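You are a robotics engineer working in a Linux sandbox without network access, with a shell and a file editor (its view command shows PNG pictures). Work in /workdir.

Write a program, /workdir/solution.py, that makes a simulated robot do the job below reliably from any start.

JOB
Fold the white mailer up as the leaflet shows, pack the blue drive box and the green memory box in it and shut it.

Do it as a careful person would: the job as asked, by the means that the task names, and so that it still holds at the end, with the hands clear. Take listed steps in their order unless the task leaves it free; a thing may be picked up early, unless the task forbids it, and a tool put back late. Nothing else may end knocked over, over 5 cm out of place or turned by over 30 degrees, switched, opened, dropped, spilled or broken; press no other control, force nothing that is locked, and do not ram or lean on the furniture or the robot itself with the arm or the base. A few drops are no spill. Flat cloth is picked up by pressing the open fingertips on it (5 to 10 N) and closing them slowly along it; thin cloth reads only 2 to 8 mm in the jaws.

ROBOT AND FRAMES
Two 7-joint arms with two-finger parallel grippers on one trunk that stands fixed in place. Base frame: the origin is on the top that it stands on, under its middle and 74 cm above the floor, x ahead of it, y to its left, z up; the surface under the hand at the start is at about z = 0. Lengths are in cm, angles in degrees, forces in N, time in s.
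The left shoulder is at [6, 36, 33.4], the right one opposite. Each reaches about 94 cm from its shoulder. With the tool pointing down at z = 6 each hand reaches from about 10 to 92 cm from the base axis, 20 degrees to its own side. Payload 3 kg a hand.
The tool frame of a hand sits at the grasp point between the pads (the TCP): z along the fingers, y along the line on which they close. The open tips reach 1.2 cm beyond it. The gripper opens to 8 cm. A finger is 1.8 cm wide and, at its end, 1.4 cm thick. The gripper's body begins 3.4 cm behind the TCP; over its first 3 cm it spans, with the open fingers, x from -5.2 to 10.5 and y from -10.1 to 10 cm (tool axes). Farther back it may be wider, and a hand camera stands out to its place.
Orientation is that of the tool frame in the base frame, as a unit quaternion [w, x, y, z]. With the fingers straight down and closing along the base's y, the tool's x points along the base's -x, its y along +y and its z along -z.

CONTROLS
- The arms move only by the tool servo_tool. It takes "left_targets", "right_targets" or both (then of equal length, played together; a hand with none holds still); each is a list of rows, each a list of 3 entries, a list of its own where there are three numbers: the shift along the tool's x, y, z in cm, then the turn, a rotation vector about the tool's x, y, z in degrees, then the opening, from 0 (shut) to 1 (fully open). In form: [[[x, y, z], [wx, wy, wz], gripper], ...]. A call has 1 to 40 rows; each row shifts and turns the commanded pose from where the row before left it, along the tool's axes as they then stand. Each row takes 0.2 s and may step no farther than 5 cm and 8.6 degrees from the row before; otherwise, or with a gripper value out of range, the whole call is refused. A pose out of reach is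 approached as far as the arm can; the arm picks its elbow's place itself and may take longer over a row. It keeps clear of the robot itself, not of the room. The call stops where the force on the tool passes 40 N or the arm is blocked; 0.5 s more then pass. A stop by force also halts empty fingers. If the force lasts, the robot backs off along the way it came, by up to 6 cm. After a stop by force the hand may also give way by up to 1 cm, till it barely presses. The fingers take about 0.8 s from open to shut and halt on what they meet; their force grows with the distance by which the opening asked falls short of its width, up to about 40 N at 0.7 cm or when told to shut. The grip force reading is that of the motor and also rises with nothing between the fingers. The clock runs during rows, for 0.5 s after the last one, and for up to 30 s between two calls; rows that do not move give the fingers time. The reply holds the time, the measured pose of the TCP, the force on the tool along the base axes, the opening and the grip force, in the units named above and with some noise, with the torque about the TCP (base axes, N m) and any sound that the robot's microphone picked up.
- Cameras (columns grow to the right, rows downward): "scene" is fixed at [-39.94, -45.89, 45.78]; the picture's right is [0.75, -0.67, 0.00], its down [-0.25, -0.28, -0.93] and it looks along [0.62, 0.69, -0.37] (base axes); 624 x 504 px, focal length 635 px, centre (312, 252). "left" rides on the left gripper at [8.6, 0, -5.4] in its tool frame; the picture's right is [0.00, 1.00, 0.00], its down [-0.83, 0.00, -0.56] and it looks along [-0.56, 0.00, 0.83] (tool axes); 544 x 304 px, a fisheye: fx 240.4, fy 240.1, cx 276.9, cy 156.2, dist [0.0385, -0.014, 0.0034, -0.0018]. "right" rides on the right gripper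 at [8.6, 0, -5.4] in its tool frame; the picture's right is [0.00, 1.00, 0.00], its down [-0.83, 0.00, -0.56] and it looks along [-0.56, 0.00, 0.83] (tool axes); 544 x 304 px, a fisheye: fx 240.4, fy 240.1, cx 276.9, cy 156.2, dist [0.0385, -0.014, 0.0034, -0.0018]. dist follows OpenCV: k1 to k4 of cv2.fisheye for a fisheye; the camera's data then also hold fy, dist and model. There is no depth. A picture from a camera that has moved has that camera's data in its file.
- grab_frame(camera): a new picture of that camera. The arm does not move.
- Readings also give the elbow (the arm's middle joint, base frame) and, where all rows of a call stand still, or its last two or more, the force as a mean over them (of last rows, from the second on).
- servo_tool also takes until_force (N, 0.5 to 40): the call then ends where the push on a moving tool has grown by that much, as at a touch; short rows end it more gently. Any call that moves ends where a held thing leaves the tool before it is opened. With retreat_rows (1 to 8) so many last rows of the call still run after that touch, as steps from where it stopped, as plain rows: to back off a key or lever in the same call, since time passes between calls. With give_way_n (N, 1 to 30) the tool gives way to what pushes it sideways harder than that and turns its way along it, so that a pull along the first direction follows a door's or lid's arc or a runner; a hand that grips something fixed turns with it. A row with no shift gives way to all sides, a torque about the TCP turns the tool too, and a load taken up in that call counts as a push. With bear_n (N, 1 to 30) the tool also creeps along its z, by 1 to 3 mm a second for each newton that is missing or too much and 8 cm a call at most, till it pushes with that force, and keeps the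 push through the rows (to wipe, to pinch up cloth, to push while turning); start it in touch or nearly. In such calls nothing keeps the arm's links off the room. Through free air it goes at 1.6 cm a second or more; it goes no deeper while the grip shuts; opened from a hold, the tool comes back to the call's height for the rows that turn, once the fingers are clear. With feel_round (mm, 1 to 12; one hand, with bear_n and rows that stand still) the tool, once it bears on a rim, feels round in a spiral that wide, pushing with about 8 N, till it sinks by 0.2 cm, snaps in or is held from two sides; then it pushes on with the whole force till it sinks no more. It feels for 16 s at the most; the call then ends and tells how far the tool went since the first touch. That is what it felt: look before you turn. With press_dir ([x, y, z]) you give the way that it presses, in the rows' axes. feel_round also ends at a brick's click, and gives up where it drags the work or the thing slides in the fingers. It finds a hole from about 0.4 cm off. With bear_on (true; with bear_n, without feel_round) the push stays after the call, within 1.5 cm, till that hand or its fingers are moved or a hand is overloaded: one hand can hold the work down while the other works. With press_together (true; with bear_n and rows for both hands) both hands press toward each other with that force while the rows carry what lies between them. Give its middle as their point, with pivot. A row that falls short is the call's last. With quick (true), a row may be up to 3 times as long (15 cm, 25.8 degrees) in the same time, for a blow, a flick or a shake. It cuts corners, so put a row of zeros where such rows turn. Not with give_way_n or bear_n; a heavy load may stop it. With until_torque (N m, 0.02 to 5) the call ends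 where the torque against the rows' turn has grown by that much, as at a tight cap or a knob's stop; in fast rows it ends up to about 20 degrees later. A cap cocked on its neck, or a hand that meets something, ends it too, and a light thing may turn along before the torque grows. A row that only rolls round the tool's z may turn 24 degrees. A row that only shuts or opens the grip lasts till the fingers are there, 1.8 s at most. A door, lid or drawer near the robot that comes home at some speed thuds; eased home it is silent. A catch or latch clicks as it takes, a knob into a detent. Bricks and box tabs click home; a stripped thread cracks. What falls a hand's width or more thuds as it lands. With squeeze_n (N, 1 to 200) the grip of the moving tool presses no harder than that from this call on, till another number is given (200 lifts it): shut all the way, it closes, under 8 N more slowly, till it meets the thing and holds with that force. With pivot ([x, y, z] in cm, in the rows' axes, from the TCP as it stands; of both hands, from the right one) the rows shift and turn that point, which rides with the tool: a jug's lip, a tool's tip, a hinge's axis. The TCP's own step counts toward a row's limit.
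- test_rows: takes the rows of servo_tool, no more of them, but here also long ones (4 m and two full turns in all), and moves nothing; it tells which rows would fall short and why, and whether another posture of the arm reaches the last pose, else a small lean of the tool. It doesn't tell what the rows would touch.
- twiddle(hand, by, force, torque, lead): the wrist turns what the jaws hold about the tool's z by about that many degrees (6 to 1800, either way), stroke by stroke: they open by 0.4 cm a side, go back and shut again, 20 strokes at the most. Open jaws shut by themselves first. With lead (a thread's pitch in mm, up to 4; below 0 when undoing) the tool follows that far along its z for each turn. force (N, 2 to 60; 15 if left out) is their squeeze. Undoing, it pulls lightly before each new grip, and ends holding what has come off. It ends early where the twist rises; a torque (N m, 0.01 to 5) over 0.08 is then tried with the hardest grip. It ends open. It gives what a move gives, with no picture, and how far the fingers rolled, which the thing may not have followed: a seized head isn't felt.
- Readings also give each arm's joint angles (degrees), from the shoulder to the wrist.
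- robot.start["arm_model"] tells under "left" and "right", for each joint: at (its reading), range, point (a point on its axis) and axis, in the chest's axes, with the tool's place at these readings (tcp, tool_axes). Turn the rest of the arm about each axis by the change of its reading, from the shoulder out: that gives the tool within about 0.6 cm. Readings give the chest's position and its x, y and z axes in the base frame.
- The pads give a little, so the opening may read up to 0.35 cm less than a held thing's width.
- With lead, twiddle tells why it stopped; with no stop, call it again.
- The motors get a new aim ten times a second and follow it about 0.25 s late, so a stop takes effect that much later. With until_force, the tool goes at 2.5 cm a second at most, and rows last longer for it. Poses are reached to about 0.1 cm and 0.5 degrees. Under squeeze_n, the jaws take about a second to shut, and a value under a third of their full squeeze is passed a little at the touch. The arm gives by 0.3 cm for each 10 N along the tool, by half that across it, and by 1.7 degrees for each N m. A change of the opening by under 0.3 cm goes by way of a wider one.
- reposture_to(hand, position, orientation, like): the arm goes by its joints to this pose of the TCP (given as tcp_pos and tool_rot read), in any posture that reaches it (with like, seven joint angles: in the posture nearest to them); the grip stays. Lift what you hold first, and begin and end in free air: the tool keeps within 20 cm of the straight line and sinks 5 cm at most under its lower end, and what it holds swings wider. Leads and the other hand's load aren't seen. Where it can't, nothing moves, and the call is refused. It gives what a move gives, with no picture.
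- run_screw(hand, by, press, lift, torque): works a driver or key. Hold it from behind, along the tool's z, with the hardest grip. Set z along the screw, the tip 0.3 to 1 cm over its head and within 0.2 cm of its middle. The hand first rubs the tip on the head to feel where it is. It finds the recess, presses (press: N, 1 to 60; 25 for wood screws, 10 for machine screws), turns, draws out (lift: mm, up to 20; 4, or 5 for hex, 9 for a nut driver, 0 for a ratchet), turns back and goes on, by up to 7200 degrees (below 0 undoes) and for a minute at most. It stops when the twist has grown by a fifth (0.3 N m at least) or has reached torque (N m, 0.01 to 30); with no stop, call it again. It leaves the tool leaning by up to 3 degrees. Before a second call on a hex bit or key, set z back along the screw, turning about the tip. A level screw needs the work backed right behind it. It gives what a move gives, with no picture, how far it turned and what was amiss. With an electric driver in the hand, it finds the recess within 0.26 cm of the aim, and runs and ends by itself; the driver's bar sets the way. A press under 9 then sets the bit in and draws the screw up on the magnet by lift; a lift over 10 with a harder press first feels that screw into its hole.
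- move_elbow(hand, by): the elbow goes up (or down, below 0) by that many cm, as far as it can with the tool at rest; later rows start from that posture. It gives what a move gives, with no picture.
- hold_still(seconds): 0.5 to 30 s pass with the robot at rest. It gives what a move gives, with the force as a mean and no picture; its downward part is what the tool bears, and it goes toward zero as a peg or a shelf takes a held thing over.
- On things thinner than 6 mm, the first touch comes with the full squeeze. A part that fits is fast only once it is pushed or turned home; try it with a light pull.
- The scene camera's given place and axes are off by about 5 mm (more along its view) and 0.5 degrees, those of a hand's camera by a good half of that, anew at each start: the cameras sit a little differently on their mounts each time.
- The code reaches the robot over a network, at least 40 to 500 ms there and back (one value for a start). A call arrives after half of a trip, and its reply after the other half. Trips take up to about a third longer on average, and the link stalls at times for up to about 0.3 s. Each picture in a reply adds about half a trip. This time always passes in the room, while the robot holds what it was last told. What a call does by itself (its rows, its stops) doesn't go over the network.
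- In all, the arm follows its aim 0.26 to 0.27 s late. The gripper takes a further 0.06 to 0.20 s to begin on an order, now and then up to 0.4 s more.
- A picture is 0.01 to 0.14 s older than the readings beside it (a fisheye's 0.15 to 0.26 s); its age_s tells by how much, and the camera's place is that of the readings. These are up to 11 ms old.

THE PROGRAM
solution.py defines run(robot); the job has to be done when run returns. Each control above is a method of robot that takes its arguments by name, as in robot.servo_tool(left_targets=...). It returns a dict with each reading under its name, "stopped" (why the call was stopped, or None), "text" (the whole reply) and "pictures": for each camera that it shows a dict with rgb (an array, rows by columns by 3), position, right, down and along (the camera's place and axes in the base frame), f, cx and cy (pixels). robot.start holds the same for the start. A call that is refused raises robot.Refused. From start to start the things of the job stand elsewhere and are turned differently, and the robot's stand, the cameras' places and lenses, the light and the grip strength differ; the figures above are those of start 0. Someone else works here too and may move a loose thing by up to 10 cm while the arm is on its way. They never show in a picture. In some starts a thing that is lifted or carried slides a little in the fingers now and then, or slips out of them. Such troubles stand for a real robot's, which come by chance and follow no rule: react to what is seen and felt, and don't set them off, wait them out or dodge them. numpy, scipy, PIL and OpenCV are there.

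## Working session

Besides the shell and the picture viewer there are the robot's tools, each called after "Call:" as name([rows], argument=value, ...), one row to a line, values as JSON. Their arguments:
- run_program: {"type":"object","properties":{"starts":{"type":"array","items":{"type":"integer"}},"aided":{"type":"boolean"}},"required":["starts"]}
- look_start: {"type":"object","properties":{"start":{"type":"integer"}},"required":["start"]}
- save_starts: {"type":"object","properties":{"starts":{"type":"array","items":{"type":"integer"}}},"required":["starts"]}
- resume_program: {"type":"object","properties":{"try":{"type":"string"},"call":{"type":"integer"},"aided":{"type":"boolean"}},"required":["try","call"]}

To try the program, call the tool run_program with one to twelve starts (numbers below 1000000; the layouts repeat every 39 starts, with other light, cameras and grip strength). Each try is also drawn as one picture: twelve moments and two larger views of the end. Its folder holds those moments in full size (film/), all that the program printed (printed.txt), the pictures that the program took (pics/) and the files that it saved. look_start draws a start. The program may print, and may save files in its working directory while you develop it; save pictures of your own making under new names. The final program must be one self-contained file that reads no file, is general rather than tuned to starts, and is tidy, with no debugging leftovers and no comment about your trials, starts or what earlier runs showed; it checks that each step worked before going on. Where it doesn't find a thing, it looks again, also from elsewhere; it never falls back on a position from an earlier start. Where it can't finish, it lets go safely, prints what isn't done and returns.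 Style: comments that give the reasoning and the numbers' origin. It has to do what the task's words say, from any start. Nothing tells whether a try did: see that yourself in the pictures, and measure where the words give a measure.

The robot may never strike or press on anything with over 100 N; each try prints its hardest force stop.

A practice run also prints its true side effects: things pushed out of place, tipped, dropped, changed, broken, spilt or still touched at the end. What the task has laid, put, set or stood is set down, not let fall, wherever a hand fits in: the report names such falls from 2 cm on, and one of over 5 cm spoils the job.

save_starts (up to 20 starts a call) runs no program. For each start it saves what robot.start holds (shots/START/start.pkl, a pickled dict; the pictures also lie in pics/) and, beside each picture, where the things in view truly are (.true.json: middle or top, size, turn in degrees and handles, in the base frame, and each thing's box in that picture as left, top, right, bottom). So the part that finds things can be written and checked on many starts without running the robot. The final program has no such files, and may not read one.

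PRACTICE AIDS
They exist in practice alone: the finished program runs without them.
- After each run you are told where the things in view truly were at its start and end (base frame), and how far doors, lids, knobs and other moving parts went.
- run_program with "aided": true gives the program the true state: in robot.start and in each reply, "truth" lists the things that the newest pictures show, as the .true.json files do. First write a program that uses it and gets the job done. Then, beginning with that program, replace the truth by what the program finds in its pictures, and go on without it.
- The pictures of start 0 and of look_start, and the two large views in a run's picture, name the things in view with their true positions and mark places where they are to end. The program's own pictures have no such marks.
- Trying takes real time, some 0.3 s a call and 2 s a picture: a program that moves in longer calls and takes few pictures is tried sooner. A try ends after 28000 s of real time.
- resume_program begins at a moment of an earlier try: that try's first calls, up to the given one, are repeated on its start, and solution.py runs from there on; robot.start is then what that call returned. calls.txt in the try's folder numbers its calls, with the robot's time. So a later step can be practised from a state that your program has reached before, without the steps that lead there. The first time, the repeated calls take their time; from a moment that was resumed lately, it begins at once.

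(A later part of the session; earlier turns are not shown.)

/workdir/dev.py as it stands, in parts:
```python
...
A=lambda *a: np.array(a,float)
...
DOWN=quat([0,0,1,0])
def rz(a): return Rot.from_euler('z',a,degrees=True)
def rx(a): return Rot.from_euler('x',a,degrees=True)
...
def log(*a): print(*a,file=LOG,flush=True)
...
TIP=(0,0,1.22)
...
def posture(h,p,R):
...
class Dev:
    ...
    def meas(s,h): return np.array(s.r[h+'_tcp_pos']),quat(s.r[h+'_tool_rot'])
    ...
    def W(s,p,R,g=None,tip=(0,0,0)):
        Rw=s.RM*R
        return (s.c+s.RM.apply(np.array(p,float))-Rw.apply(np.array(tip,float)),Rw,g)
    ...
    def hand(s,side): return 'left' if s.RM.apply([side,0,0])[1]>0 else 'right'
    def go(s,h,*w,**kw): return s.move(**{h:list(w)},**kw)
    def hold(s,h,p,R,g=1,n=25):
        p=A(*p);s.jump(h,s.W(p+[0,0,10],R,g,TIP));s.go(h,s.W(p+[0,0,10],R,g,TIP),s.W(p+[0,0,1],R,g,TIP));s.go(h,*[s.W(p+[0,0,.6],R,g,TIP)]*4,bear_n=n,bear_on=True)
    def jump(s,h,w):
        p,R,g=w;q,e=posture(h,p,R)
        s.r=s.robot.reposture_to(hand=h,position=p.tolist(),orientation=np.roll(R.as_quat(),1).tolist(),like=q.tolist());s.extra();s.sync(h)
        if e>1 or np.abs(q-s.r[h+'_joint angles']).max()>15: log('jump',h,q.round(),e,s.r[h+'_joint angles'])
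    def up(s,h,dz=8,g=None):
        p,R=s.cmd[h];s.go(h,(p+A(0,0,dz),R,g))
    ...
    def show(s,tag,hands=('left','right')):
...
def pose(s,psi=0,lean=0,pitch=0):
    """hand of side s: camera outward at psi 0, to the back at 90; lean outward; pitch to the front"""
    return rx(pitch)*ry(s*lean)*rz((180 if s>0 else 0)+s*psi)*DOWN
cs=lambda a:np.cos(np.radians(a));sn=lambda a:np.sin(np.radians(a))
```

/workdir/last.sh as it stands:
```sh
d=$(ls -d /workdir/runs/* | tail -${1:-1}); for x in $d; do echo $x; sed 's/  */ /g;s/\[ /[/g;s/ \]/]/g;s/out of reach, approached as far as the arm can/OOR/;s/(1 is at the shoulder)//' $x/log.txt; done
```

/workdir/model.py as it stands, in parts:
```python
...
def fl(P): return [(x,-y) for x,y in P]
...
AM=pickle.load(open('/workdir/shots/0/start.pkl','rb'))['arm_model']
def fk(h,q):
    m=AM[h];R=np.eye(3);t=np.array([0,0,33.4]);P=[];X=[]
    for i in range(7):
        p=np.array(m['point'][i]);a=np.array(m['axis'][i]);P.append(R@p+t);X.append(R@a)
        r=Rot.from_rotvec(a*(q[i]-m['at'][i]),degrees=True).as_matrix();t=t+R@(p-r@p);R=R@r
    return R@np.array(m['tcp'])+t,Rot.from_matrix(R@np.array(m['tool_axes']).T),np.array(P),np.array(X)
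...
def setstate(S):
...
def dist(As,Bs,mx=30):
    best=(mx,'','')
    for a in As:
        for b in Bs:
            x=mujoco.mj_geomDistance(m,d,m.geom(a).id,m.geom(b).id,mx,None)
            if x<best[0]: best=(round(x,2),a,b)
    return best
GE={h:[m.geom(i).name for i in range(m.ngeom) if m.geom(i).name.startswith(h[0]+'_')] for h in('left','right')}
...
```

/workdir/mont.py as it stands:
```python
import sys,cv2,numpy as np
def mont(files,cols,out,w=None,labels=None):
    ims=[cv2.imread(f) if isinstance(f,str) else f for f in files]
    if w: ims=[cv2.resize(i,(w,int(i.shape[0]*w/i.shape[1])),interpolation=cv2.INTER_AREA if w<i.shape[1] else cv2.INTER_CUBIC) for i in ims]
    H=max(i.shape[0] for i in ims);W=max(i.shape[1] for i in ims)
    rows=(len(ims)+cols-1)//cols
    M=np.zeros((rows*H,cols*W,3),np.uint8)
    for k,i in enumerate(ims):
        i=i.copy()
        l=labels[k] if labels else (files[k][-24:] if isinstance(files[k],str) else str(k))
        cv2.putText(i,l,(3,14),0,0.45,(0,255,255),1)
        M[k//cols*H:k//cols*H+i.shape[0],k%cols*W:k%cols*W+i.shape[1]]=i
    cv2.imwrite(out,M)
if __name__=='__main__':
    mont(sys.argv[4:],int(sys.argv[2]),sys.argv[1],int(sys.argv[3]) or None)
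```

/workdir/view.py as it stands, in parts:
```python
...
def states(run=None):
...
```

Call:
resume_program(try="024_start10", call=32, aided=true)

```text
start 10: the program crashed; ended at 90 s after 16 calls; force stops 2, the hardest at 40 N; side effects: mailer lid is still touched; picture: runs/025_start10/film.png
truly, at the start (base frame, cm): white mailer middle [21.1, -2.2, 0.2], turned 90.0 degrees; blue drive box middle [30.6, -29.8, 0.8], turned -65.0 degrees; white mailer inside top [20.7, -2.2, 0.3], turned 90.0 degrees; green memory box middle [29.6, 29.7, 0.8], turned 146.0 degrees
truly, at the end (base frame, cm): white mailer middle [33.9, -5.1, 0.2], turned 75.0 degrees; blue drive box middle [30.0, -31.1, 0.8], turned -55.0 degrees; white mailer inside top [33.5, -5.0, 0.3], turned 75.0 degrees; green memory box middle [29.6, 29.7, 0.8], turned 146.0 degrees; white mailer back wall middle [25.9, -2.9, 0.2], turned to -0.0 degrees (shut 90.0, open 0.0); white mailer left back ear middle [23.2, -13.4, 0.2], turned to 1.2 degrees (shut 90.0, open 0.0); white mailer right back ear middle [28.8, 7.6, 0.2], turned to 0.1 degrees (shut 90.0, open 0.0); white mailer right lid wing middle [20.4, 8.8, 0.2], turned to 0.1 degrees (shut 90.0, open 0.0); white mailer lid middle [17.9, -0.8, 0.2], turned to 0.0 degrees (shut 90.0, open 0.0); white mailer left lid wing middle [15.4, -10.3, 0.2], turned to 0.9 degrees (shut 90.0, open 0.0); white mailer left outer wall middle [30.9, -16.5, 0.2], turned to 0.1 degrees (shut 90.0, open 0.0); white mailer right outer wall middle [37.0, 6.3, 0.2], turned to 0.0 degrees (shut 90.0, open 0.0); white mailer left wall top middle [30.0, -19.6, 0.2], turned to 0.0 degrees (shut 90.0, open 0.0); white mailer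 right wall top middle [37.8, 9.5, 0.2], turned to -0.1 degrees (shut 90.0, open 0.0); white mailer right inner wall middle [38.7, 12.6, 0.2], turned to -0.0 degrees (shut 90.0, open 0.0); white mailer front wall middle [40.1, -6.7, 2.9], turned to 69.4 degrees (shut 90.0, open 0.0)
truly, parts that move: white mailer right outer wall turns from 90 (shut) to 0 (open) degrees: 0 at the start, 0 to 0.1 on the way, 0 at the end; white mailer right wall top turns from 90 (shut) to 0 (open) degrees: 0 at the start, -0.1 to 0 on the way, -0.1 at the end; white mailer right back ear turns from 90 (shut) to 0 (open) degrees: 0 at the start, 0 to 0.1 on the way, 0.1 at the end; white mailer right inner wall turns from 90 (shut) to 0 (open) degrees: 0 at the start, 0 to 0 on the way, -0 at the end; white mailer left inner wall turns from 90 (shut) to 0 (open) degrees: -0 at the start, -0 to -0 on the way, 0 at the end; white mailer right front ear turns from 90 (shut) to 0 (open) degrees: 0 at the start, -8.7 to 104.3 on the way, 56.6 at the end; white mailer back wall turns from 90 (shut) to 0 (open) degrees: 0 at the start, -0.1 to 3.4 on the way, -0 at the end; white mailer left wall top turns from 90 (shut) to 0 (open) degrees: -0 at the start, -0 to -0 on the way, 0 at the end
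Traceback (most recent call last):
  File "solution.py", line 18, in run
    d.go(w,*[arc(a,4) for a in range(40,m+1,5)],step=1);d.show('max',w)
    ~~~~^^^^^^^^^^^^^^^^^^^^^^^^^^^^^^^^^^^^^^^^^^^^^^^
  File "/workdir/dev.py", line 73, in go
    def go(s,h,*w,**kw): return s.move(**{h:list(w)},**kw)
                                ~~~~~~^^^^^^^^^^^^^^^^^^^^
  File "/workdir/dev.py", line 61, in move
    if 'out of reach' in s.r['text'] and max(np.linalg.norm(s.meas(h)[0]-s.cmd[h][0]) for h in w)>1.5: s.show('FAIL');raise SystemError('reach')
                                                                                                                      ^^^^^^^^^^^^^^^^^^^^^^^^^^
SystemError: reach
```

```bash
cd /workdir; sh last.sh
```

```text
/workdir/runs/025_start10
2 e9.5,3 l:[9.5 -5.5 5.] F[0.4 -0.2 -1.] w3.01 |M[0. 0. 0.2] 0 0 F=66 rfe=90
3 e8,3 l:[8.2 -5.7 5.2] F[9. -2.2 3.4] w3.0 |M[-0.8 -0.5 0.2] -4 0 F=78 rfe=96
4 e6.5,3 l:[6.6 -5.7 5.2] F[6.8 -3. -0.6] w3.04 |M[-1.9 -0.9 0.2] -9 0 F=89 rfe=101
5 e5.5,3 l:[5.7 -5.8 5.2] F[8.9 -5.6 -1.7] w3.08 |M[-2.5 -1.2 0.2] -12 0 F=93 rfe=103
6 e5,2 l:[5.2 -6.1 5.1] F[8.5 -5.3 0.7] w2.08 |M[-2.9 -1.4 0.2] -14 0 F=93 rfe=104
7 e5,1.3 l:[5.1 -6.4 5.] F[5.6 -1.2 2.1] w1.32 |M[-2.9 -1.4 0.2] -14 0 F=90 rfe=104
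8 e5,0.6 l:[5. -6.9 5.] F[5.2 -1.7 2.2] w0.62 |M[-3. -1.4 0.2] -14 0 F=88 rfe=104
9 off l:[10. -7.2 11.6] F[0.3 -0.6 1.] w3.01 |M[-3. -1.4 0.2] -14 0 F=69 rfe=57
 >> stopped in row 1 (left hand): the force on the tool passed its limit at 40 N (the readings are from after the stop); the commanded pose is now the measured one
12 down l:[14.9 7.9 1.2] F[0.8 0.2 -0.2] w0.0 |M[-3. -1.3 0.2] -14 0 F=69
 >> stopped in row 4 (left hand): the force on the tool passed its limit at 40 N (the readings are from after the stop); the commanded pose is now the measured one
13 lift l:[14.2 7.8 1.2] F[-0.2 0.1 -0.1] w0.0 |M[-3. -1.3 0.2] -14 0 F=69
 >> left hand OOR: row 10 (row 10: the arm would meet the other arm; short by 0.4 cm and 0.0 degrees)
15 FAIL l:[10.5 7.9 5.1] F[0.1 0.5 -0.4] w0.0 r:[-5.7 7.8 1.7] F[0.2 -0.1 1.3] w7.99 |M[-3. -1.3 0.2] -14 0 F=69
```

```bash
cd /workdir; cat > arms.py <<'E'
from view import *
np.set_printoptions(precision=0,suppress=True)
SS=states()
for i in eval('['+sys.argv[1]+']'):
    S=SS[i];setstate(S);print(i,dist(GE['left'],GE['right']))
    for h in('left','right'):
        t,Q,P,X=fk(h,S[h][3]);print('  ',h,np.array(S[h][3]),'wrist',P[4],'fl',t-Q.apply([0,0,20.7]))
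E
python arms.py 0,10,-1; cd /tmp; python - <<'E'
import sys;sys.path.insert(0,'/workdir')
from dev import *
for h,sg in(('right',-1),('left',1)):
  for p in([25,7,2],[25,14,2],[25,14,10]):
    for lean in(0,15):
      q,e=posture(h,A(p[0],p[1]*sg,p[2]),rz(90)*pose(sg,0,lean));print(h,p,lean,q.round(),round(e,2),fk(h,q)[2][4].round())
E
```

```text
0 (9.1, 'l_link3', 'r_link3')
   left [ 28.   9.   6. 143.  11.  41. -66.] wrist [38. 14. 33.] fl [45. 11. 31.]
   right [  88.   21.  -21.  152.  117.   14. -138.] wrist [19. -7. 23.] fl [ 25. -13.  22.]
10 (5.72, 'l_wrist', 'r_link3')
   left [ 66. -12. -20. 174. -14.  18. -31.] wrist [21. 20. 32.] fl [25. 13. 32.]
   right [  88.   21.  -21.  152.  117.   14. -138.] wrist [19. -7. 23.] fl [ 25. -13.  22.]
-1 (1.28, 'l_link2', 'r_link3')
   left [ 80.  10. -17. 165.  28.   6. -56.] wrist [18. 14. 26.] fl [25.  9. 26.]
   right [  88.   21.  -21.  152.  117.   14. -138.] wrist [19. -7. 23.] fl [ 25. -13.  22.]
right [25, 7, 2] 0 [ 35.  19.  10. 158. -50.   4.   4.] 0.02 [ 26. -16.  23.]
right [25, 7, 2] 15 [ 46.  24.  -3. 165. -34. -22. -14.] 0.11 [ 23. -21.  20.]
right [25, 14, 2] 0 [ 24.  18.   8. 162. -79.   2.  20.] 0.05 [ 28. -22.  23.]
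right [25, 14, 2] 15 [ 36.  23.  -3. 173. -32. -27. -28.] 0.19 [ 21. -27.  20.]
right [25, 14, 10] 0 [ 35.  -9.  17. 174.  10.  16. -47.] 1.56 [ 19. -19.  31.]
right [25, 14, 10] 15 [111. -11. -69. 174.  10.   5. -58.] 9.22 [ 21. -21.  29.]
left [25, 7, 2] 0 [ 54.  18.   0. 162. -10.   0. -26.] 0.03 [21. 15. 23.]
left [25, 7, 2] 15 [  96.   22.  -27.  152.  114.   16. -132.] 0.05 [18.  7. 24.]
left [25, 14, 2] 0 [ 51.  17.  12. 166.  58.  -4. -85.] 0.03 [16. 15. 23.]
left [25, 14, 2] 15 [  74.   17.  -15.  159.  124.   14. -153.] 0.06 [21. 12. 24.]
left [25, 14, 10] 0 [ 14. -12.  45. 174.  31.  17. -61.] 0.13 [17. 18. 31.]
left [25, 14, 10] 15 [  59.   -7.    2.  172.   80.    8. -108.] 0.05 [17. 17. 31.]
```

```bash
cd /workdir; grep -n -A12 "^def posture" dev.py; grep -n -A8 "def hold" dev.py; sed -n 14,22p runs/024_start10/calls.txt; python - <<'E'
from view import *
for S in states('runs/024_start10')[:4]: print(S['left'][3],S['right'][3])
for h in AM: print(h,AM[h]['at'],AM[h]['range'],np.round(AM[h]['axis'],1).tolist())
E
```

```text
17:def posture(h,p,R):
18-    sg=1 if h=='left' else -1;lim=np.array(AM[h]['range']);lim[4]=sorted([-10*sg,150*sg]);lim[2]=[-70,70];fl=p-R.apply([0,0,20.7])
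19-    def res(q):
20-        t,Q,P,X=fk(h,q)
21-        return np.r_[(t-p)*5,(Q*R.inv()).as_rotvec(degrees=True)*2,q[2]/40,max(0,q[3]-155)/8,q[4]/120,(8.8-sg*(P[4]-fl)[1])/6,max(0,abs(q[6]+45)-120)/15,min(0,q[5]+10)/10]
22-    q=A(np.degrees(np.arctan2(fl[1]-36*sg,fl[0]-6)),15,0,150,30*sg,15,-45)
23-    q[6]=min(np.arange(-200,115,10),key=lambda a:(fk(h,np.r_[q[:6],a])[1]*R.inv()).magnitude())
24-    r=least_squares(res,np.clip(q,lim[:,0]+1,lim[:,1]-1),bounds=lim.T,max_nfev=40,ftol=1e-3)
25-    return r.x,np.abs(r.fun[:6]).max()
26-class Dev:
27-    def __init__(s,robot):
28-        s.robot=robot;s.r=robot.start
29-        if 'left_tcp_pos' not in s.r: s.r=robot.hold_still(seconds=0.5)
74:    def hold(s,h,p,R,g=1,n=25):
75-        p=A(*p);s.jump(h,s.W(p+[0,0,10],R,g,TIP));s.go(h,s.W(p+[0,0,10],R,g,TIP),s.W(p+[0,0,1],R,g,TIP));s.go(h,*[s.W(p+[0,0,.6],R,g,TIP)]*4,bear_n=n,bear_on=True)
76-    def jump(s,h,w):
77-        p,R,g=w;q,e=posture(h,p,R)
78-        s.r=s.robot.reposture_to(hand=h,position=p.tolist(),orientation=np.roll(R.as_quat(),1).tolist(),like=q.tolist());s.extra();s.sync(h)
79-        if e>1 or np.abs(q-s.r[h+'_joint angles']).max()>15: log('jump',h,q.round(),e,s.r[h+'_joint angles'])
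80-    def up(s,h,dz=8,g=None):
81-        p,R=s.cmd[h];s.go(h,(p+A(0,0,dz),R,g))
82-    def still(s,t=0.5): s.r=s.robot.hold_still(seconds=t);s.extra()
14 24.6 s grab_frame
15 25.7 s hold_still
16 27.6 s reposture_to
17 31.0 s reposture_to
18 33.9 s servo_tool
19 35.4 s servo_tool
20 37.0 s servo_tool
21 37.8 s servo_tool
22 39.5 s servo_tool
[29.4, 1.6, 6.6, 152.3, 0.1, 26.5, -52.3] [16.9, -24.5, 3.1, 154.6, -10.5, 53.4, -65.8]
[29.4, 1.5, 6.6, 152.3, 0.0, 26.4, -52.2] [109.6, -11.3, -57.1, 173.4, 10.8, 1.5, -50.9]
[29.4, 1.5, 6.6, 152.3, 0.0, 26.4, -52.2] [88.5, 20.1, -21.1, 153.0, 116.5, 13.8, -138.0]
[29.4, 1.5, 6.6, 152.3, 0.0, 26.4, -52.2] [88.2, 21.4, -20.7, 152.4, 116.6, 14.4, -137.9]
left [-88.95, -18.94, 0.13, 145.92, 0.05, 53.03, -88.85] [[-164.0, 164.0], [-99.0, 99.0], [-164.0, 164.0], [6.0, 174.0], [-164.0, 164.0], [-33.0, 179.0], [-209.0, 119.0]] [[0.0, 0.0, -1.0], [-1.0, 0.0, 0.0], [0.0, 0.3, -0.9], [-1.0, 0.0, 0.0], [-0.0, -0.8, 0.6], [-1.0, 0.0, 0.0], [0.0, 0.0, 1.0]]
right [41.29, 12.36, 4.65, 111.38, -1.19, 56.31, 46.49] [[-164.0, 164.0], [-99.0, 99.0], [-164.0, 164.0], [6.0, 174.0], [-164.0, 164.0], [-33.0, 179.0], [-209.0, 119.0]] [[0.0, 0.0, 1.0], [-0.7, 0.8, 0.0], [0.2, 0.1, 1.0], [-0.7, 0.7, 0.0], [0.6, 0.6, -0.6], [-0.7, 0.7, 0.0], [-0.0, 0.0, -1.0]]
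```

```bash
cd /workdir
python - <<'E'
s=open('dev.py').read()
s=s.replace("lim[4]=sorted([-10*sg,150*sg])","lim[4]=[-150,10]").replace("q=A(np.degrees(np.arctan2(fl[1]-36*sg,fl[0]-6)),15,0,150,30*sg,15,-45)","q=A(np.degrees(np.arctan2(36-sg*fl[1],fl[0]-6))-15,18,10,150,-50,15,-45)")
open('dev.py','w').write(s)
E
cat > solution.py <<'E'
import sys; sys.path.insert(0,'/workdir')
from dev import *
def run(robot):
    d=Dev(robot);W=d.W;w=d.hand(1);h=d.hand(-1)
    R=pose(1,0,0,18)
    def P(x,a,b,v=3.6): return W(A(x,-5.4,.15)+rx(18).apply([0,(a+b)/2,v]),R,(b-a)/8,TIP)
    d.jump(w,P(13,-4,-1,10));d.go(w,P(13,-5,-1,10),P(13,-5,-1),P(13,-2,2.7))
    for x,a,b in((9.5,-2,2.7),(8,-1.5,2.7),(6.5,-.5,2.7),(5.5,-.3,2.7),(5,-.2,1.7),(5,-.2,1),(5,-.15,.45)): d.go(w,*[P(x,a,b)]*3,step=.7);d.show(f'e{x},{b}',w)
    d.go(w,*[P(5,-1,2.7)]*3,P(7.5,-2,2.7),P(11,-2,2.7),P(11,-2,2.7,10));d.show('off',w)
    d.up(h,9);d.hold(h,(-5,6,.3),pose(-1,0,5))
    R=pose(1,-90)
    C=R.inv().apply([-1.34,0,-1.22])
    arc=lambda a,r:W([15.4+r*cs(a)+.15*sn(a),0,.15+r*sn(a)-.15*cs(a)],R,0,C)
    d.jump(w,W([22,0,8],R,0,C));d.go(w,W([22,0,8],R,0,C),W([22,0,.5],R,0,C));d.go(w,arc(-1,6.2));d.show('down',w)
    d.go(w,*[arc(a,5.15) for a in(-1,10,20,30,40,50,60)],step=.4);d.show('lift',w)
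    for x,z in((17,5.5),(15,6.5),(13,7.5),(11,8.2),(9,8.5),(7.5,8.3)):
        d.go(w,W([x,0,z],R,0,C),step=.7);d.show(f'{x},{z}',w)
E
```

```text
(no output)
```

Call:
resume_program(try="024_start10", call=32, aided=true)

```text
start 10: the program ran to its end; ended at 100 s after 24 calls; force stops 3, the hardest at 40 N; side effects: mailer back is still touched; picture: runs/026_start10/film.png
truly, at the start (base frame, cm): white mailer middle [21.1, -2.2, 0.2], turned 90.0 degrees; blue drive box middle [30.6, -29.8, 0.8], turned -65.0 degrees; white mailer inside top [20.7, -2.2, 0.3], turned 90.0 degrees; green memory box middle [29.6, 29.7, 0.8], turned 146.0 degrees
truly, at the end (base frame, cm): white mailer middle [32.6, -2.4, 0.2], turned 89.0 degrees; blue drive box middle [30.6, -29.8, 0.8], turned -65.0 degrees; white mailer inside top [32.2, -2.4, 0.3], turned 89.0 degrees; green memory box middle [29.6, 29.7, 0.8], turned 146.0 degrees; white mailer back wall middle [24.2, -2.2, 0.2], turned to -0.0 degrees (shut 90.0, open 0.0); white mailer left back ear middle [24.1, -13.1, 0.2], turned to 1.2 degrees (shut 90.0, open 0.0); white mailer right front ear middle [37.6, 5.8, 3.8], turned to 95.9 degrees (shut 90.0, open 0.0); white mailer left outer wall middle [32.3, -14.2, 0.2], turned to 0.5 degrees (shut 90.0, open 0.0); white mailer right outer wall middle [32.8, 9.4, 0.2], turned to 0.5 degrees (shut 90.0, open 0.0); white mailer right wall top middle [32.9, 12.7, 0.2], turned to -0.0 degrees (shut 90.0, open 0.0); white mailer left wall top middle [32.3, -17.5, 0.2], turned to -0.0 degrees (shut 90.0, open 0.0); white mailer lid middle [16.0, -2.0, 0.2], turned to 0.2 degrees (shut 90.0, open 0.0); white mailer left lid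 wing middle [15.8, -11.9, 0.2], turned to 0.9 degrees (shut 90.0, open 0.0); white mailer right back ear middle [24.6, 8.7, 0.2], turned to 0.1 degrees (shut 90.0, open 0.0); white mailer right inner wall middle [33.0, 15.9, 0.2], turned to -0.0 degrees (shut 90.0, open 0.0); white mailer front wall middle [39.5, -2.5, 2.6], turned to 58.2 degrees (shut 90.0, open 0.0)
truly, parts that move: white mailer left back ear turns from 90 (shut) to 0 (open) degrees: 1.2 at the start, 1.2 to 1.3 on the way, 1.2 at the end; white mailer back wall turns from 90 (shut) to 0 (open) degrees: -0 at the start, -0 to -0 on the way, -0 at the end; white mailer left lid wing turns from 90 (shut) to 0 (open) degrees: 1 at the start, 0.9 to 1 on the way, 0.9 at the end; white mailer left outer wall turns from 90 (shut) to 0 (open) degrees: 0.7 at the start, 0.5 to 0.7 on the way, 0.5 at the end; white mailer right front ear turns from 90 (shut) to 0 (open) degrees: 55.8 at the start, 55.8 to 172 on the way, 95.9 at the end; white mailer lid turns from 90 (shut) to 0 (open) degrees: 0.1 at the start, 0 to 0.2 on the way, 0.2 at the end; white mailer left wall top turns from 90 (shut) to 0 (open) degrees: 0 at the start, 0 to 0 on the way, -0 at the end; white mailer right outer wall turns from 90 (shut) to 0 (open) degrees: 0.1 at the start, 0 to 0.5 on the way, 0.5 at the end
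```

```bash
cd /workdir; sh last.sh
```

```text
/workdir/runs/026_start10
2 e9.5,2.7 l:[9.5 -6.7 5.] F[0.4 -0.2 -0.6] w4.71 |M[0. 0. 0.2] 0 0 F=64 rfe=90
3 e8,2.7 l:[7.9 -6.3 4.8] F[1.2 0.1 0.5] w4.19 |M[0. 0. 0.2] 0 0 F=65 rfe=118
4 e6.5,2.7 l:[6.5 -5.8 5.] F[1.2 0.1 -0.8] w3.19 |M[0. 0. 0.2] 0 0 F=68 rfe=136
5 e5.5,2.7 l:[5.5 -5.7 5.2] F[-0.5 0.3 -0.5] w2.94 |M[0. 0. 0.2] 0 0 F=71 rfe=146
6 e5,1.7 l:[5. -6.2 5.] F[0.6 -0.5 0.2] w1.96 |M[0. 0. 0.2] 0 0 F=71 rfe=160
7 e5,1 l:[4.9 -6.7 4.8] F[0.2 -0.8 0.1] w1.23 |M[0. 0. 0.2] 0 0 F=69 rfe=169
8 e5,0.45 l:[5. -6.6 4.8] F[-2.5 3.4 0.3] w0.87 |M[0.1 0. 0.2] 0 0 F=72 rfe=172
9 off l:[10.9 -8.7 11.1] F[0.4 -0.5 -0.1] w4.76 |M[0.1 0. 0.2] 0 0 F=58 rfe=96
 >> stopped in row 3 (right hand): the force on the tool passed its limit at 40 N (the readings are from after the stop); the commanded pose is now the measured one
 >> stopped in row 1 (left hand): the force on the tool passed its limit at 40 N (the readings are from after the stop); the commanded pose is now the measured one
16 down l:[23.1 -0.1 1.2] F[-0.5 -0.2 0.1] w0.0 |M[-0. 0.1 0.2] 0 0 F=58
 >> stopped in row 4 (left hand): the force on the tool passed its limit at 40 N (the readings are from after the stop); the commanded pose is now the measured one
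17 lift l:[22.6 -0.1 1.2] F[-0.1 0.1 1.5] w0.0 |M[-0. 0.1 0.2] 0 0 F=58
18 17,5.5 l:[18.4 0. 6.6] F[0.1 -0.6 0.5] w0.0 |M[-0.3 0.1 0.2] 0 0 F=58 rfe=96
19 15,6.5 l:[16.4 -0. 7.8] F[-0. 0.8 0.1] w0.0 |M[-0.3 0.1 0.2] 0 0 F=58 rfe=96
20 13,7.5 l:[14.2 0.1 8.6] F[0.7 0.4 -0.4] w0.0 |M[-0.3 0.1 0.2] 0 0 F=58 rfe=96
21 11,8.2 l:[12.1 0. 9.4] F[-0. 0.2 -0.1] w0.0 |M[-0.3 0.1 0.2] 0 0 F=58 rfe=96
22 9,8.5 l:[10.6 -0.1 9.6] F[0.1 -0.6 0.3] w0.0 |M[-0.3 0.1 0.2] 0 0 F=58 rfe=96
23 7.5,8.3 l:[8.8 0.1 9.5] F[0.1 0.1 -0.6] w0.0 |M[-0.3 0.1 0.2] 0 0 F=58 rfe=96
```

```bash
cd /workdir
cat > solution.py <<'E'
import sys; sys.path.insert(0,'/workdir')
from dev import *
def run(robot):
    d=Dev(robot);W=d.W;w=d.hand(1);h=d.hand(-1)
    R=pose(1,0,0,18)
    def P(x,a,b,v=3.6): return W(A(x,-5.4,.15)+rx(18).apply([0,(a+b)/2,v]),R,(b-a)/8,TIP)
    d.go(w,*[P(5,-.3,2.7)]*3,P(7.5,-.3,2.7),P(9.5,-.3,2.7),P(9.5,-.3,2.7,8),step=1);d.show('off',w)
    R=pose(1,-90)
    C=R.inv().apply([-1.34,0,-1.22])
    d.jump(w,W([18,0,10],R,0,C))
    d.up(h,2);d.go(h,W([-4,6,1.2],pose(-1,0,12,0),1,TIP));d.go(h,*[W([-4,6,.7],pose(-1,0,12,0),1,TIP)]*4,bear_n=25,bear_on=True)
    arc=lambda a,r:W([15.4+r*cs(a)+.15*sn(a),0,.15+r*sn(a)-.15*cs(a)],R,0,C)
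    d.go(w,W([21.6,0,3],R,0,C),W([21.6,0,.5],R,0,C));d.go(w,arc(-.3,6),step=.1);d.show('down',w)
    d.go(w,arc(-.3,5.15),step=.1);d.show('push',w)
    d.go(w,*[arc(a,5.15) for a in(10,20,30,40,50,60)],step=.4);d.show('lift',w)
    for x,z in((17,5.5),(15,6.5),(13,7.5),(11,8.2),(9,8.5),(7.5,8.3)):
        d.go(w,W([x,0,z],R,0,C),step=.7);d.show(f'{x},{z}',w)
E
```

```text
(no output)
```

Call:
resume_program(try="026_start10", call=41, aided=true)

```text
start 10: the program ran to its end; ended at 105 s after 15 calls; force stops 2, the hardest at 40 N; side effects: mailer back is still touched; picture: runs/027_start10/film.png
truly, at the start (base frame, cm): white mailer middle [21.1, -2.2, 0.2], turned 90.0 degrees; blue drive box middle [30.6, -29.8, 0.8], turned -65.0 degrees; white mailer inside top [20.7, -2.2, 0.3], turned 90.0 degrees; green memory box middle [29.6, 29.7, 0.8], turned 146.0 degrees
truly, at the end (base frame, cm): white mailer middle [32.5, -2.7, 0.2], turned 89.0 degrees; blue drive box middle [30.6, -29.8, 0.8], turned -65.0 degrees; white mailer inside top [32.1, -2.7, 0.3], turned 89.0 degrees; green memory box middle [29.6, 29.7, 0.8], turned 146.0 degrees; white mailer back wall middle [24.2, -2.5, 0.2], turned to -0.0 degrees (shut 90.0, open 0.0); white mailer right front ear middle [36.9, 5.5, 3.6], turned to 95.8 degrees (shut 90.0, open 0.0); white mailer left back ear middle [24.1, -13.3, 0.2], turned to 1.1 degrees (shut 90.0, open 0.0); white mailer right outer wall middle [32.8, 9.1, 0.2], turned to 0.6 degrees (shut 90.0, open 0.0); white mailer left outer wall middle [32.3, -14.5, 0.2], turned to 0.3 degrees (shut 90.0, open 0.0); white mailer right wall top middle [32.9, 12.4, 0.2], turned to -0.0 degrees (shut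 90.0, open 0.0); white mailer lid middle [16.0, -2.3, 0.2], turned to 0.1 degrees (shut 90.0, open 0.0); white mailer right inner wall middle [33.0, 15.6, 0.2], turned to -0.0 degrees (shut 90.0, open 0.0); white mailer right back ear middle [24.6, 8.4, 0.2], turned to 0.1 degrees (shut 90.0, open 0.0); white mailer left lid wing middle [15.7, -12.1, 0.2], turned to 0.9 degrees (shut 90.0, open 0.0); white mailer front wall middle [39.0, -2.8, 2.9], turned to 69.7 degrees (shut 90.0, open 0.0); white mailer left wall top middle [32.2, -17.7, 0.2], turned to -0.0 degrees (shut 90.0, open 0.0)
truly, parts that move: white mailer left back ear turns from 90 (shut) to 0 (open) degrees: 1.2 at the start, 1.1 to 1.2 on the way, 1.1 at the end; white mailer back wall turns from 90 (shut) to 0 (open) degrees: -0 at the start, -0.1 to -0 on the way, -0 at the end; white mailer left lid wing turns from 90 (shut) to 0 (open) degrees: 1 at the start, 0.9 to 1 on the way, 0.9 at the end; white mailer left outer wall turns from 90 (shut) to 0 (open) degrees: 0.7 at the start, 0.3 to 0.7 on the way, 0.3 at the end; white mailer right front ear turns from 90 (shut) to 0 (open) degrees: 55.8 at the start, 55.8 to 172 on the way, 95.8 at the end; white mailer lid turns from 90 (shut) to 0 (open) degrees: 0.1 at the start, 0 to 0.1 on the way, 0.1 at the end; white mailer left wall top turns from 90 (shut) to 0 (open) degrees: 0 at the start, 0 to 0 on the way, -0 at the end; white mailer right outer wall turns from 90 (shut) to 0 (open) degrees: 0.1 at the start, 0 to 0.6 on the way, 0.6 at the end
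```

```bash
cd /workdir; sh last.sh
```

```text
/workdir/runs/027_start10
0 off l:[9.6 -7.1 9.3] F[0.1 0.1 0.2] w2.98 |M[0.1 0. 0.2] 0 0 F=70 rfe=96
 >> stopped in row 3 (right hand): the force on the tool passed its limit at 40 N (the readings are from after the stop); the commanded pose is now the measured one
6 down l:[22.7 -0. 1.2] F[0.2 0.6 2.9] w0.01 |M[-0. 0.1 0.2] 0 0 F=70
 >> stopped in row 9 (left hand): the force on the tool passed its limit at 40 N (the readings are from after the stop); the commanded pose is now the measured one
7 push l:[22. -0.1 1.3] F[-0.5 0.7 1.] w0.01 |M[-0.7 0.2 0.2] 0 0 F=70
8 lift l:[19.5 -0. 5.7] F[-0.2 0.1 0.] w0.01 |M[-0.7 0.2 0.2] 0 0 F=70 rfe=96
9 17,5.5 l:[18.3 -0.1 6.8] F[0.7 0.2 0.8] w0.01 |M[-0.7 0.2 0.2] 0 0 F=70 rfe=96
10 15,6.5 l:[16.4 0.1 7.6] F[-0.5 0.1 -0.2] w0.01 |M[-0.7 0.2 0.2] 0 0 F=70 rfe=96
11 13,7.5 l:[14.2 0.1 8.7] F[0.6 -1.1 0.3] w0.01 |M[-0.7 0.2 0.2] 0 0 F=70 rfe=96
12 11,8.2 l:[12.1 0. 9.4] F[-0.8 0.3 0.] w0.01 |M[-0.7 0.2 0.2] 0 0 F=70 rfe=96
13 9,8.5 l:[10.6 -0.1 9.6] F[-0.5 -0. -0.2] w0.01 |M[-0.7 0.2 0.2] 0 0 F=70 rfe=96
 >> left hand OOR: row 3 (row 3: the arm would meet the other arm; short by 0.6 cm and 0.0 degrees)
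14 7.5,8.3 l:[9.4 -0. 9.6] F[-0.3 -0.4 0.6] w0.01 |M[-0.7 0.2 0.2] 0 0 F=70 rfe=96
```

```bash
cd /workdir; cat > solution.py <<'E'
import sys; sys.path.insert(0,'/workdir')
from dev import *
def run(robot):
    d=Dev(robot);h='left';d.extra=lambda:None
    p0=A(36,16,0)
    d.jump(h,(p0+[0,0,8],rz(-90)*DOWN,0))
    for g in(0,.3):
     for lean,pitch in((0,0),(-2,0),(-5,0),(0,3)):
      for dz in(0,-.2):
        R=rz(90)*pose(1,0,lean,pitch);w=1.34+4*g
        low=min(R.apply([a,b,1.22])[2] for a in(-.89,.89) for b in(-w,w))
        P=lambda y,z:(p0+[0,y,z-low],R,g);o=f'g{g} l{lean} p{pitch} dz{dz}:'
        d.go(h,P(0,1),P(0,1),P(0,.4))
        for t in(P(0,dz),P(-1,dz),P(0,dz)):
            ok=d.go(h,t,step=.1);o+=f' | {"" if ok else "STOP"} z{d.meas(h)[0][2]+low:.2f} F{np.round(d.r[h+"_contact_force"])}'
        log(o);d.up(h,1)
E
```

```text
(no output)
```

Call:
run_program(starts=[10], aided=true)

```text
start 10: the program ran to its end; ended at 139 s after 81 calls; force stops 8, the hardest at 40 N; side effects: none; picture: runs/028_start10/film.png
truly, at the start (base frame, cm): white mailer middle [21.1, -2.2, 0.2], turned 90.0 degrees; blue drive box middle [30.6, -29.8, 0.8], turned -65.0 degrees; white mailer inside top [20.7, -2.2, 0.3], turned 90.0 degrees; green memory box middle [29.6, 29.7, 0.8], turned 146.0 degrees
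truly, at the end (base frame, cm): white mailer middle [21.1, -2.2, 0.2], turned 90.0 degrees; blue drive box middle [30.6, -29.8, 0.8], turned -65.0 degrees; white mailer inside top [20.7, -2.2, 0.3], turned 90.0 degrees; green memory box middle [29.6, 29.7, 0.8], turned 146.0 degrees; white mailer right front ear middle [29.3, 8.7, 0.2], turned to -0.0 degrees (shut 90.0, open 0.0); white mailer right inner wall middle [21.1, 16.1, 0.2], turned to 0.0 degrees (shut 90.0, open 0.0); white mailer right wall top middle [21.1, 12.9, 0.2], turned to 0.0 degrees (shut 90.0, open 0.0); white mailer right outer wall middle [21.1, 9.6, 0.2], turned to -0.0 degrees (shut 90.0, open 0.0); white mailer front wall middle [29.4, -2.2, 0.2], turned to 0.0 degrees (shut 90.0, open 0.0); white mailer right back ear middle [12.8, 8.7, 0.2], turned to 0.0 degrees (shut 90.0, open 0.0); white mailer back wall middle [12.7, -2.2, 0.2], turned to -0.0 degrees (shut 90.0, open 0.0); white mailer left front ear middle [29.3, -13.0, 0.2], turned to -0.0 degrees (shut 90.0, open 0.0); white mailer right lid wing middle [4.5, 7.7, 0.2], turned to 0.0 degrees (shut 90.0, open 0.0); white mailer left outer wall middle [21.1, -14.0, 0.2], turned to -0.0 degrees (shut 90.0, open 0.0); white mailer lid middle [4.5, -2.2, 0.2], turned to -0.0 degrees (shut 90.0, open 0.0); white mailer left wall top middle [21.1, -17.3, 0.2], turned to 0.0 degrees (shut 90.0, open 0.0)
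truly, parts that move: white mailer right front ear turns from 90 (shut) to 0 (open) degrees: -0 at the start, -0 to -0 on the way, -0 at the end; white mailer right inner wall turns from 90 (shut) to 0 (open) degrees: 0 at the start, 0 to 0 on the way, 0 at the end; white mailer right wall top turns from 90 (shut) to 0 (open) degrees: 0 at the start, 0 to 0 on the way, 0 at the end; white mailer right outer wall turns from 90 (shut) to 0 (open) degrees: -0 at the start, -0 to -0 on the way, -0 at the end; white mailer front wall turns from 90 (shut) to 0 (open) degrees: 0 at the start, 0 to 0 on the way, 0 at the end; white mailer right back ear turns from 90 (shut) to 0 (open) degrees: 0 at the start, 0 to 0 on the way, 0 at the end; white mailer back wall turns from 90 (shut) to 0 (open) degrees: -0 at the start, -0 to -0 on the way, -0 at the end; white mailer left front ear turns from 90 (shut) to 0 (open) degrees: -0 at the start, -0 to -0 on the way, -0 at the end
```

```bash
cd /workdir; sh last.sh
```

```text
/workdir/runs/028_start10
g0 l0 p0 dz0: | z0.17 F[-1. 0. -0.] | STOP z0.05 F[-0. -0. -0.] | z0.01 F[1. -1. 3.]
g0 l0 p0 dz-0.2: | z0.01 F[1. 4. 6.] | STOP z0.03 F[-0. -0. 0.] | z0.02 F[1. -4. 8.]
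g0 l-2 p0 dz0: | z0.04 F[1. 0. 0.] | z0.01 F[2. 2. 4.] | z0.03 F[0. 0. 1.]
g0 l-2 p0 dz-0.2: | z0.03 F[-1. 4. 10.] | STOP z0.02 F[-0. -1. 0.] | z-0.01 F[-2. -4. 6.]
g0 l-5 p0 dz0: | z0.01 F[0. 0. 1.] | z0.13 F[-0. -1. -0.] | z-0.00 F[1. -2. 1.]
g0 l-5 p0 dz-0.2: | STOP z0.03 F[-1. -1. -1.] | STOP z0.01 F[0. 0. 0.] | z0.01 F[-2. -1. 7.]
g0 l0 p3 dz0: | z0.03 F[0. 1. 2.] | z0.03 F[-0. -0. 0.] | z0.03 F[-0. -0. 1.]
g0 l0 p3 dz-0.2: | z0.00 F[-2. -0. 6.] | z0.02 F[-0. 5. 7.] | z-0.01 F[-2. -7. 9.]
g0.3 l0 p0 dz0: | z0.14 F[0. 0. -0.] | z0.03 F[-0. 4. 3.] | z0.02 F[-0. -3. 4.]
g0.3 l0 p0 dz-0.2: | z0.00 F[-1. 1. 2.] | z0.02 F[-0. 0. 1.] | z0.01 F[-1. -5. 6.]
g0.3 l-2 p0 dz0: | z0.02 F[0. 0. -0.] | STOP z0.02 F[0. 0. 0.] | z0.02 F[0. -1. 0.]
g0.3 l-2 p0 dz-0.2: | z-0.01 F[-4. 2. 6.] | STOP z-0.00 F[1. -1. 1.] | z0.01 F[-1. -3. 5.]
g0.3 l-5 p0 dz0: | z0.02 F[-2. -2. 3.] | STOP z0.02 F[-0. 1. 5.] | z0.02 F[0. 0. 0.]
g0.3 l-5 p0 dz-0.2: | z0.01 F[-1. 1. 6.] | z-0.00 F[1. 3. 5.] | z0.02 F[1. -3. 6.]
g0.3 l0 p3 dz0: | z0.13 F[0. 0. -0.] | z-0.00 F[0. 2. 3.] | z0.03 F[-2. -2. 3.]
g0.3 l0 p3 dz-0.2: | z-0.01 F[0. 0. 2.] | z-0.00 F[0. 9. 9.] | z-0.02 F[-1. -8. 10.]
```

```bash
cd /workdir; cat > solution.py <<'E'
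import sys; sys.path.insert(0,'/workdir')
from dev import *
def run(robot):
    d=Dev(robot);h='left';d.extra=lambda:None
    p0=A(36,17,0)
    d.jump(h,(p0+[0,0,8],rz(-90)*DOWN,0))
    for psi in(0,-90):
     for lean,pitch in((0,0),(2,0),(0,3),(0,-3),(1,2)):
        g=0;R=rz(90)*pose(1,psi,lean,pitch);w=1.34
        low=min(R.apply([a,b,1.22])[2] for a in(-.89,.89) for b in(-w,w))
        P=lambda x,y,z,g=0:(p0+[x,y,z-low],R,g);o=f'psi{psi} l{lean} p{pitch}:'
        for v in((0,-1),(-1,0),(1,0),(0,1)):
            o+=f' {v}'
            for k in range(2):
                d.go(h,P(0,0,.8),P(0,0,.8),P(0,0,.4));ok=d.go(h,P(0,0,-.15),P(*v,-.15),step=.1);o+=f' {d.r[h+"_contact_force"][2]:.0f}' if ok else ' STOP'
        if lean==0 and pitch==0:
          for k in range(3):
            d.go(h,P(0,0,.8),P(0,0,.8),P(0,0,.4));ok=d.go(h,P(0,0,-.15),*[P(0,0,-.15,g) for g in(.1,.2,.3,.3,.3,.2,.1,0,0)],step=.1);o+=f' j{d.r[h+"_contact_force"][2]:.0f}' if ok else ' jSTOP'
        log(o);d.up(h,1)
E
```

```text
(no output)
```

Call:
run_program(starts=[10], aided=true)

```text
start 10: the program ran to its end; ended at 424 s after 183 calls; force stops 28, the hardest at 40 N; side effects: none; picture: runs/029_start10/film.png
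truly, at the start (base frame, cm): white mailer middle [21.1, -2.2, 0.2], turned 90.0 degrees; blue drive box middle [30.6, -29.8, 0.8], turned -65.0 degrees; white mailer inside top [20.7, -2.2, 0.3], turned 90.0 degrees; green memory box middle [29.6, 29.7, 0.8], turned 146.0 degrees
truly, at the end (base frame, cm): white mailer middle [21.1, -2.2, 0.2], turned 90.0 degrees; blue drive box middle [30.6, -29.8, 0.8], turned -65.0 degrees; white mailer inside top [20.7, -2.2, 0.3], turned 90.0 degrees; green memory box middle [29.6, 29.7, 0.8], turned 146.0 degrees; white mailer right front ear middle [29.3, 8.7, 0.2], turned to -0.0 degrees (shut 90.0, open 0.0); white mailer right inner wall middle [21.1, 16.1, 0.2], turned to 0.0 degrees (shut 90.0, open 0.0); white mailer right wall top middle [21.1, 12.9, 0.2], turned to 0.0 degrees (shut 90.0, open 0.0); white mailer right outer wall middle [21.1, 9.6, 0.2], turned to -0.0 degrees (shut 90.0, open 0.0); white mailer front wall middle [29.4, -2.2, 0.2], turned to 0.0 degrees (shut 90.0, open 0.0); white mailer right back ear middle [12.8, 8.7, 0.2], turned to 0.0 degrees (shut 90.0, open 0.0); white mailer back wall middle [12.7, -2.2, 0.2], turned to -0.0 degrees (shut 90.0, open 0.0); white mailer left front ear middle [29.3, -13.0, 0.2], turned to -0.0 degrees (shut 90.0, open 0.0); white mailer right lid wing middle [4.5, 7.7, 0.2], turned to 0.0 degrees (shut 90.0, open 0.0); white mailer left outer wall middle [21.1, -14.0, 0.2], turned to -0.0 degrees (shut 90.0, open 0.0); white mailer lid middle [4.5, -2.2, 0.2], turned to -0.0 degrees (shut 90.0, open 0.0); white mailer left wall top middle [21.1, -17.3, 0.2], turned to 0.0 degrees (shut 90.0, open 0.0)
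truly, parts that move: white mailer right front ear turns from 90 (shut) to 0 (open) degrees: -0 at the start, -0 to -0 on the way, -0 at the end; white mailer right inner wall turns from 90 (shut) to 0 (open) degrees: 0 at the start, 0 to 0 on the way, 0 at the end; white mailer right wall top turns from 90 (shut) to 0 (open) degrees: 0 at the start, 0 to 0 on the way, 0 at the end; white mailer right outer wall turns from 90 (shut) to 0 (open) degrees: -0 at the start, -0 to -0 on the way, -0 at the end; white mailer front wall turns from 90 (shut) to 0 (open) degrees: 0 at the start, 0 to 0 on the way, 0 at the end; white mailer right back ear turns from 90 (shut) to 0 (open) degrees: 0 at the start, 0 to 0 on the way, 0 at the end; white mailer back wall turns from 90 (shut) to 0 (open) degrees: -0 at the start, -0 to -0 on the way, -0 at the end; white mailer left front ear turns from 90 (shut) to 0 (open) degrees: -0 at the start, -0 to -0 on the way, -0 at the end
```

```bash
cd /workdir; sh last.sh
```

```text
/workdir/runs/029_start10
psi0 l0 p0: (0, -1) STOP STOP (-1, 0) 5 4 (1, 0) STOP STOP (0, 1) 3 1 jSTOP jSTOP jSTOP
psi0 l2 p0: (0, -1) STOP STOP (-1, 0) 9 2 (1, 0) 7 STOP (0, 1) 4 STOP
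psi0 l0 p3: (0, -1) 3 12 (-1, 0) 3 6 (1, 0) 11 13 (0, 1) 3 5
psi0 l0 p-3: (0, -1) 5 4 (-1, 0) 4 6 (1, 0) 6 4 (0, 1) 6 8
psi0 l1 p2: (0, -1) -0 5 (-1, 0) 4 4 (1, 0) 8 3 (0, 1) 7 5
psi-90 l0 p0: (0, -1) STOP STOP (-1, 0) 4 0 (1, 0) STOP STOP (0, 1) 10 5 jSTOP jSTOP j6
psi-90 l2 p0: (0, -1) 2 6 (-1, 0) 6 6 (1, 0) 6 STOP (0, 1) 6 6
psi-90 l0 p3: (0, -1) STOP STOP (-1, 0) STOP STOP (1, 0) STOP STOP (0, 1) 4 4
psi-90 l0 p-3: (0, -1) 19 STOP (-1, 0) 5 7 (1, 0) STOP STOP (0, 1) 6 STOP
psi-90 l1 p2: (0, -1) 9 0 (-1, 0) 3 6 (1, 0) 15 4 (0, 1) 3 6
```

```bash
cd /workdir
python - <<'E'
s=open('runs/027_start10/solution.py').read()
s=s.replace("R=pose(1,-90)\n    C=R.inv().apply([-1.34,0,-1.22])","C=pose(1,-90).inv().apply([-1.34,0,-1.22]);R=pose(1,-90,-2,1.5)")
s=s.replace("d.go(h,*[W([-4,6,.7],pose(-1,0,12,0),1,TIP)]*4,bear_n=25,bear_on=True)","d.go(h,W([-6,6,-.2],pose(-1,0,12,0),1,TIP),step=.2);d.go(h,*[(*d.cmd[h],1)]*3,bear_n=25,bear_on=True);d.show('hold',h)").replace("[-4,6,1.2]","[-6,6,1.2]")
s=s.replace("arc(-.3,","arc(-1,").replace(",(7.5,8.3)","")
open('solution.py','w').write(s)
s=open('dev.py').read()
s=s.replace("s.go(h,*[s.W(p+[0,0,.6],R,g,TIP)]*4,bear_n=n,bear_on=True)","s.go(h,s.W(p-[0,0,.45],R,g,TIP),step=.2);s.go(h,*[(*s.cmd[h],g)]*3,bear_n=n,bear_on=True)")
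open('dev.py','w').write(s)
E
```

```text
(no output)
```

Call:
resume_program(try="026_start10", call=41, aided=true)

```text
start 10: the program crashed; ended at 104 s after 15 calls; force stops 0; side effects: mailer is still touched; mailer back is still touched; mailer lid is still touched; mailer right inner is still touched; picture: runs/030_start10/film.png
truly, at the start (base frame, cm): white mailer middle [21.1, -2.2, 0.2], turned 90.0 degrees; blue drive box middle [30.6, -29.8, 0.8], turned -65.0 degrees; white mailer inside top [20.7, -2.2, 0.3], turned 90.0 degrees; green memory box middle [29.6, 29.7, 0.8], turned 146.0 degrees
truly, at the end (base frame, cm): white mailer middle [32.7, -2.0, 0.2], turned 89.0 degrees; blue drive box middle [30.6, -29.8, 0.8], turned -65.0 degrees; white mailer inside top [32.3, -2.0, 0.3], turned 89.0 degrees; green memory box middle [29.6, 29.7, 0.8], turned 146.0 degrees; white mailer right inner wall middle [32.9, 10.1, 6.5], turned to 81.8 degrees (shut 90.0, open 0.0); white mailer left back ear middle [24.3, -12.7, 0.2], turned to 1.2 degrees (shut 90.0, open 0.0); white mailer right wall top middle [32.9, 11.8, 4.0], turned to 11.3 degrees (shut 90.0, open 0.0); white mailer back wall middle [24.3, -1.9, 0.2], turned to -0.0 degrees (shut 90.0, open 0.0); white mailer right outer wall middle [32.8, 9.2, 2.0], turned to 37.2 degrees (shut 90.0, open 0.0); white mailer right front ear middle [36.9, 6.2, 3.6], turned to 95.9 degrees (shut 90.0, open 0.0); white mailer left outer wall middle [32.5, -13.8, 0.2], turned to 0.6 degrees (shut 90.0, open 0.0); white mailer left wall top middle [32.5, -17.1, 0.2], turned to -0.0 degrees (shut 90.0, open 0.0); white mailer left lid wing middle [15.9, -11.6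, 0.2], turned to 0.9 degrees (shut 90.0, open 0.0); white mailer lid middle [16.1, -1.7, 0.2], turned to 0.1 degrees (shut 90.0, open 0.0); white mailer right back ear middle [24.6, 9.0, 0.2], turned to 0.1 degrees (shut 90.0, open 0.0); white mailer left front ear middle [38.9, -12.9, 2.8], turned to -0.0 degrees (shut 90.0, open 0.0)
truly, parts that move: white mailer right front ear turns from 90 (shut) to 0 (open) degrees: 172 at the start, 95.9 to 172 on the way, 95.9 at the end; white mailer front wall turns from 90 (shut) to 0 (open) degrees: 71.6 at the start, 69.8 to 71.6 on the way, 69.8 at the end; white mailer left back ear turns from 90 (shut) to 0 (open) degrees: 1.2 at the start, 1.2 to 1.2 on the way, 1.2 at the end; white mailer back wall turns from 90 (shut) to 0 (open) degrees: -0 at the start, -0.1 to -0 on the way, -0 at the end; white mailer left lid wing turns from 90 (shut) to 0 (open) degrees: 0.9 at the start, 0.9 to 0.9 on the way, 0.9 at the end; white mailer left outer wall turns from 90 (shut) to 0 (open) degrees: 0.7 at the start, 0.6 to 0.7 on the way, 0.6 at the end; white mailer lid turns from 90 (shut) to 0 (open) degrees: 0.1 at the start, 0 to 0.1 on the way, 0.1 at the end; white mailer right outer wall turns from 90 (shut) to 0 (open) degrees: 0.1 at the start, -0.1 to 37.2 on the way, 37.2 at the end
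Traceback (most recent call last):
  File "solution.py", line 16, in run
    d.go(w,W([x,0,z],R,0,C),step=.7);d.show(f'{x},{z}',w)
    ~~~~^^^^^^^^^^^^^^^^^^^^^^^^^^^^
  File "/workdir/dev.py", line 73, in go
    def go(s,h,*w,**kw): return s.move(**{h:list(w)},**kw)
                                ~~~~~~^^^^^^^^^^^^^^^^^^^^
  File "/workdir/dev.py", line 61, in move
    if 'out of reach' in s.r['text'] and max(np.linalg.norm(s.meas(h)[0]-s.cmd[h][0]) for h in w)>1.5: s.show('FAIL');raise SystemError('reach')
                                                                                                                      ^^^^^^^^^^^^^^^^^^^^^^^^^^
SystemError: reach
```

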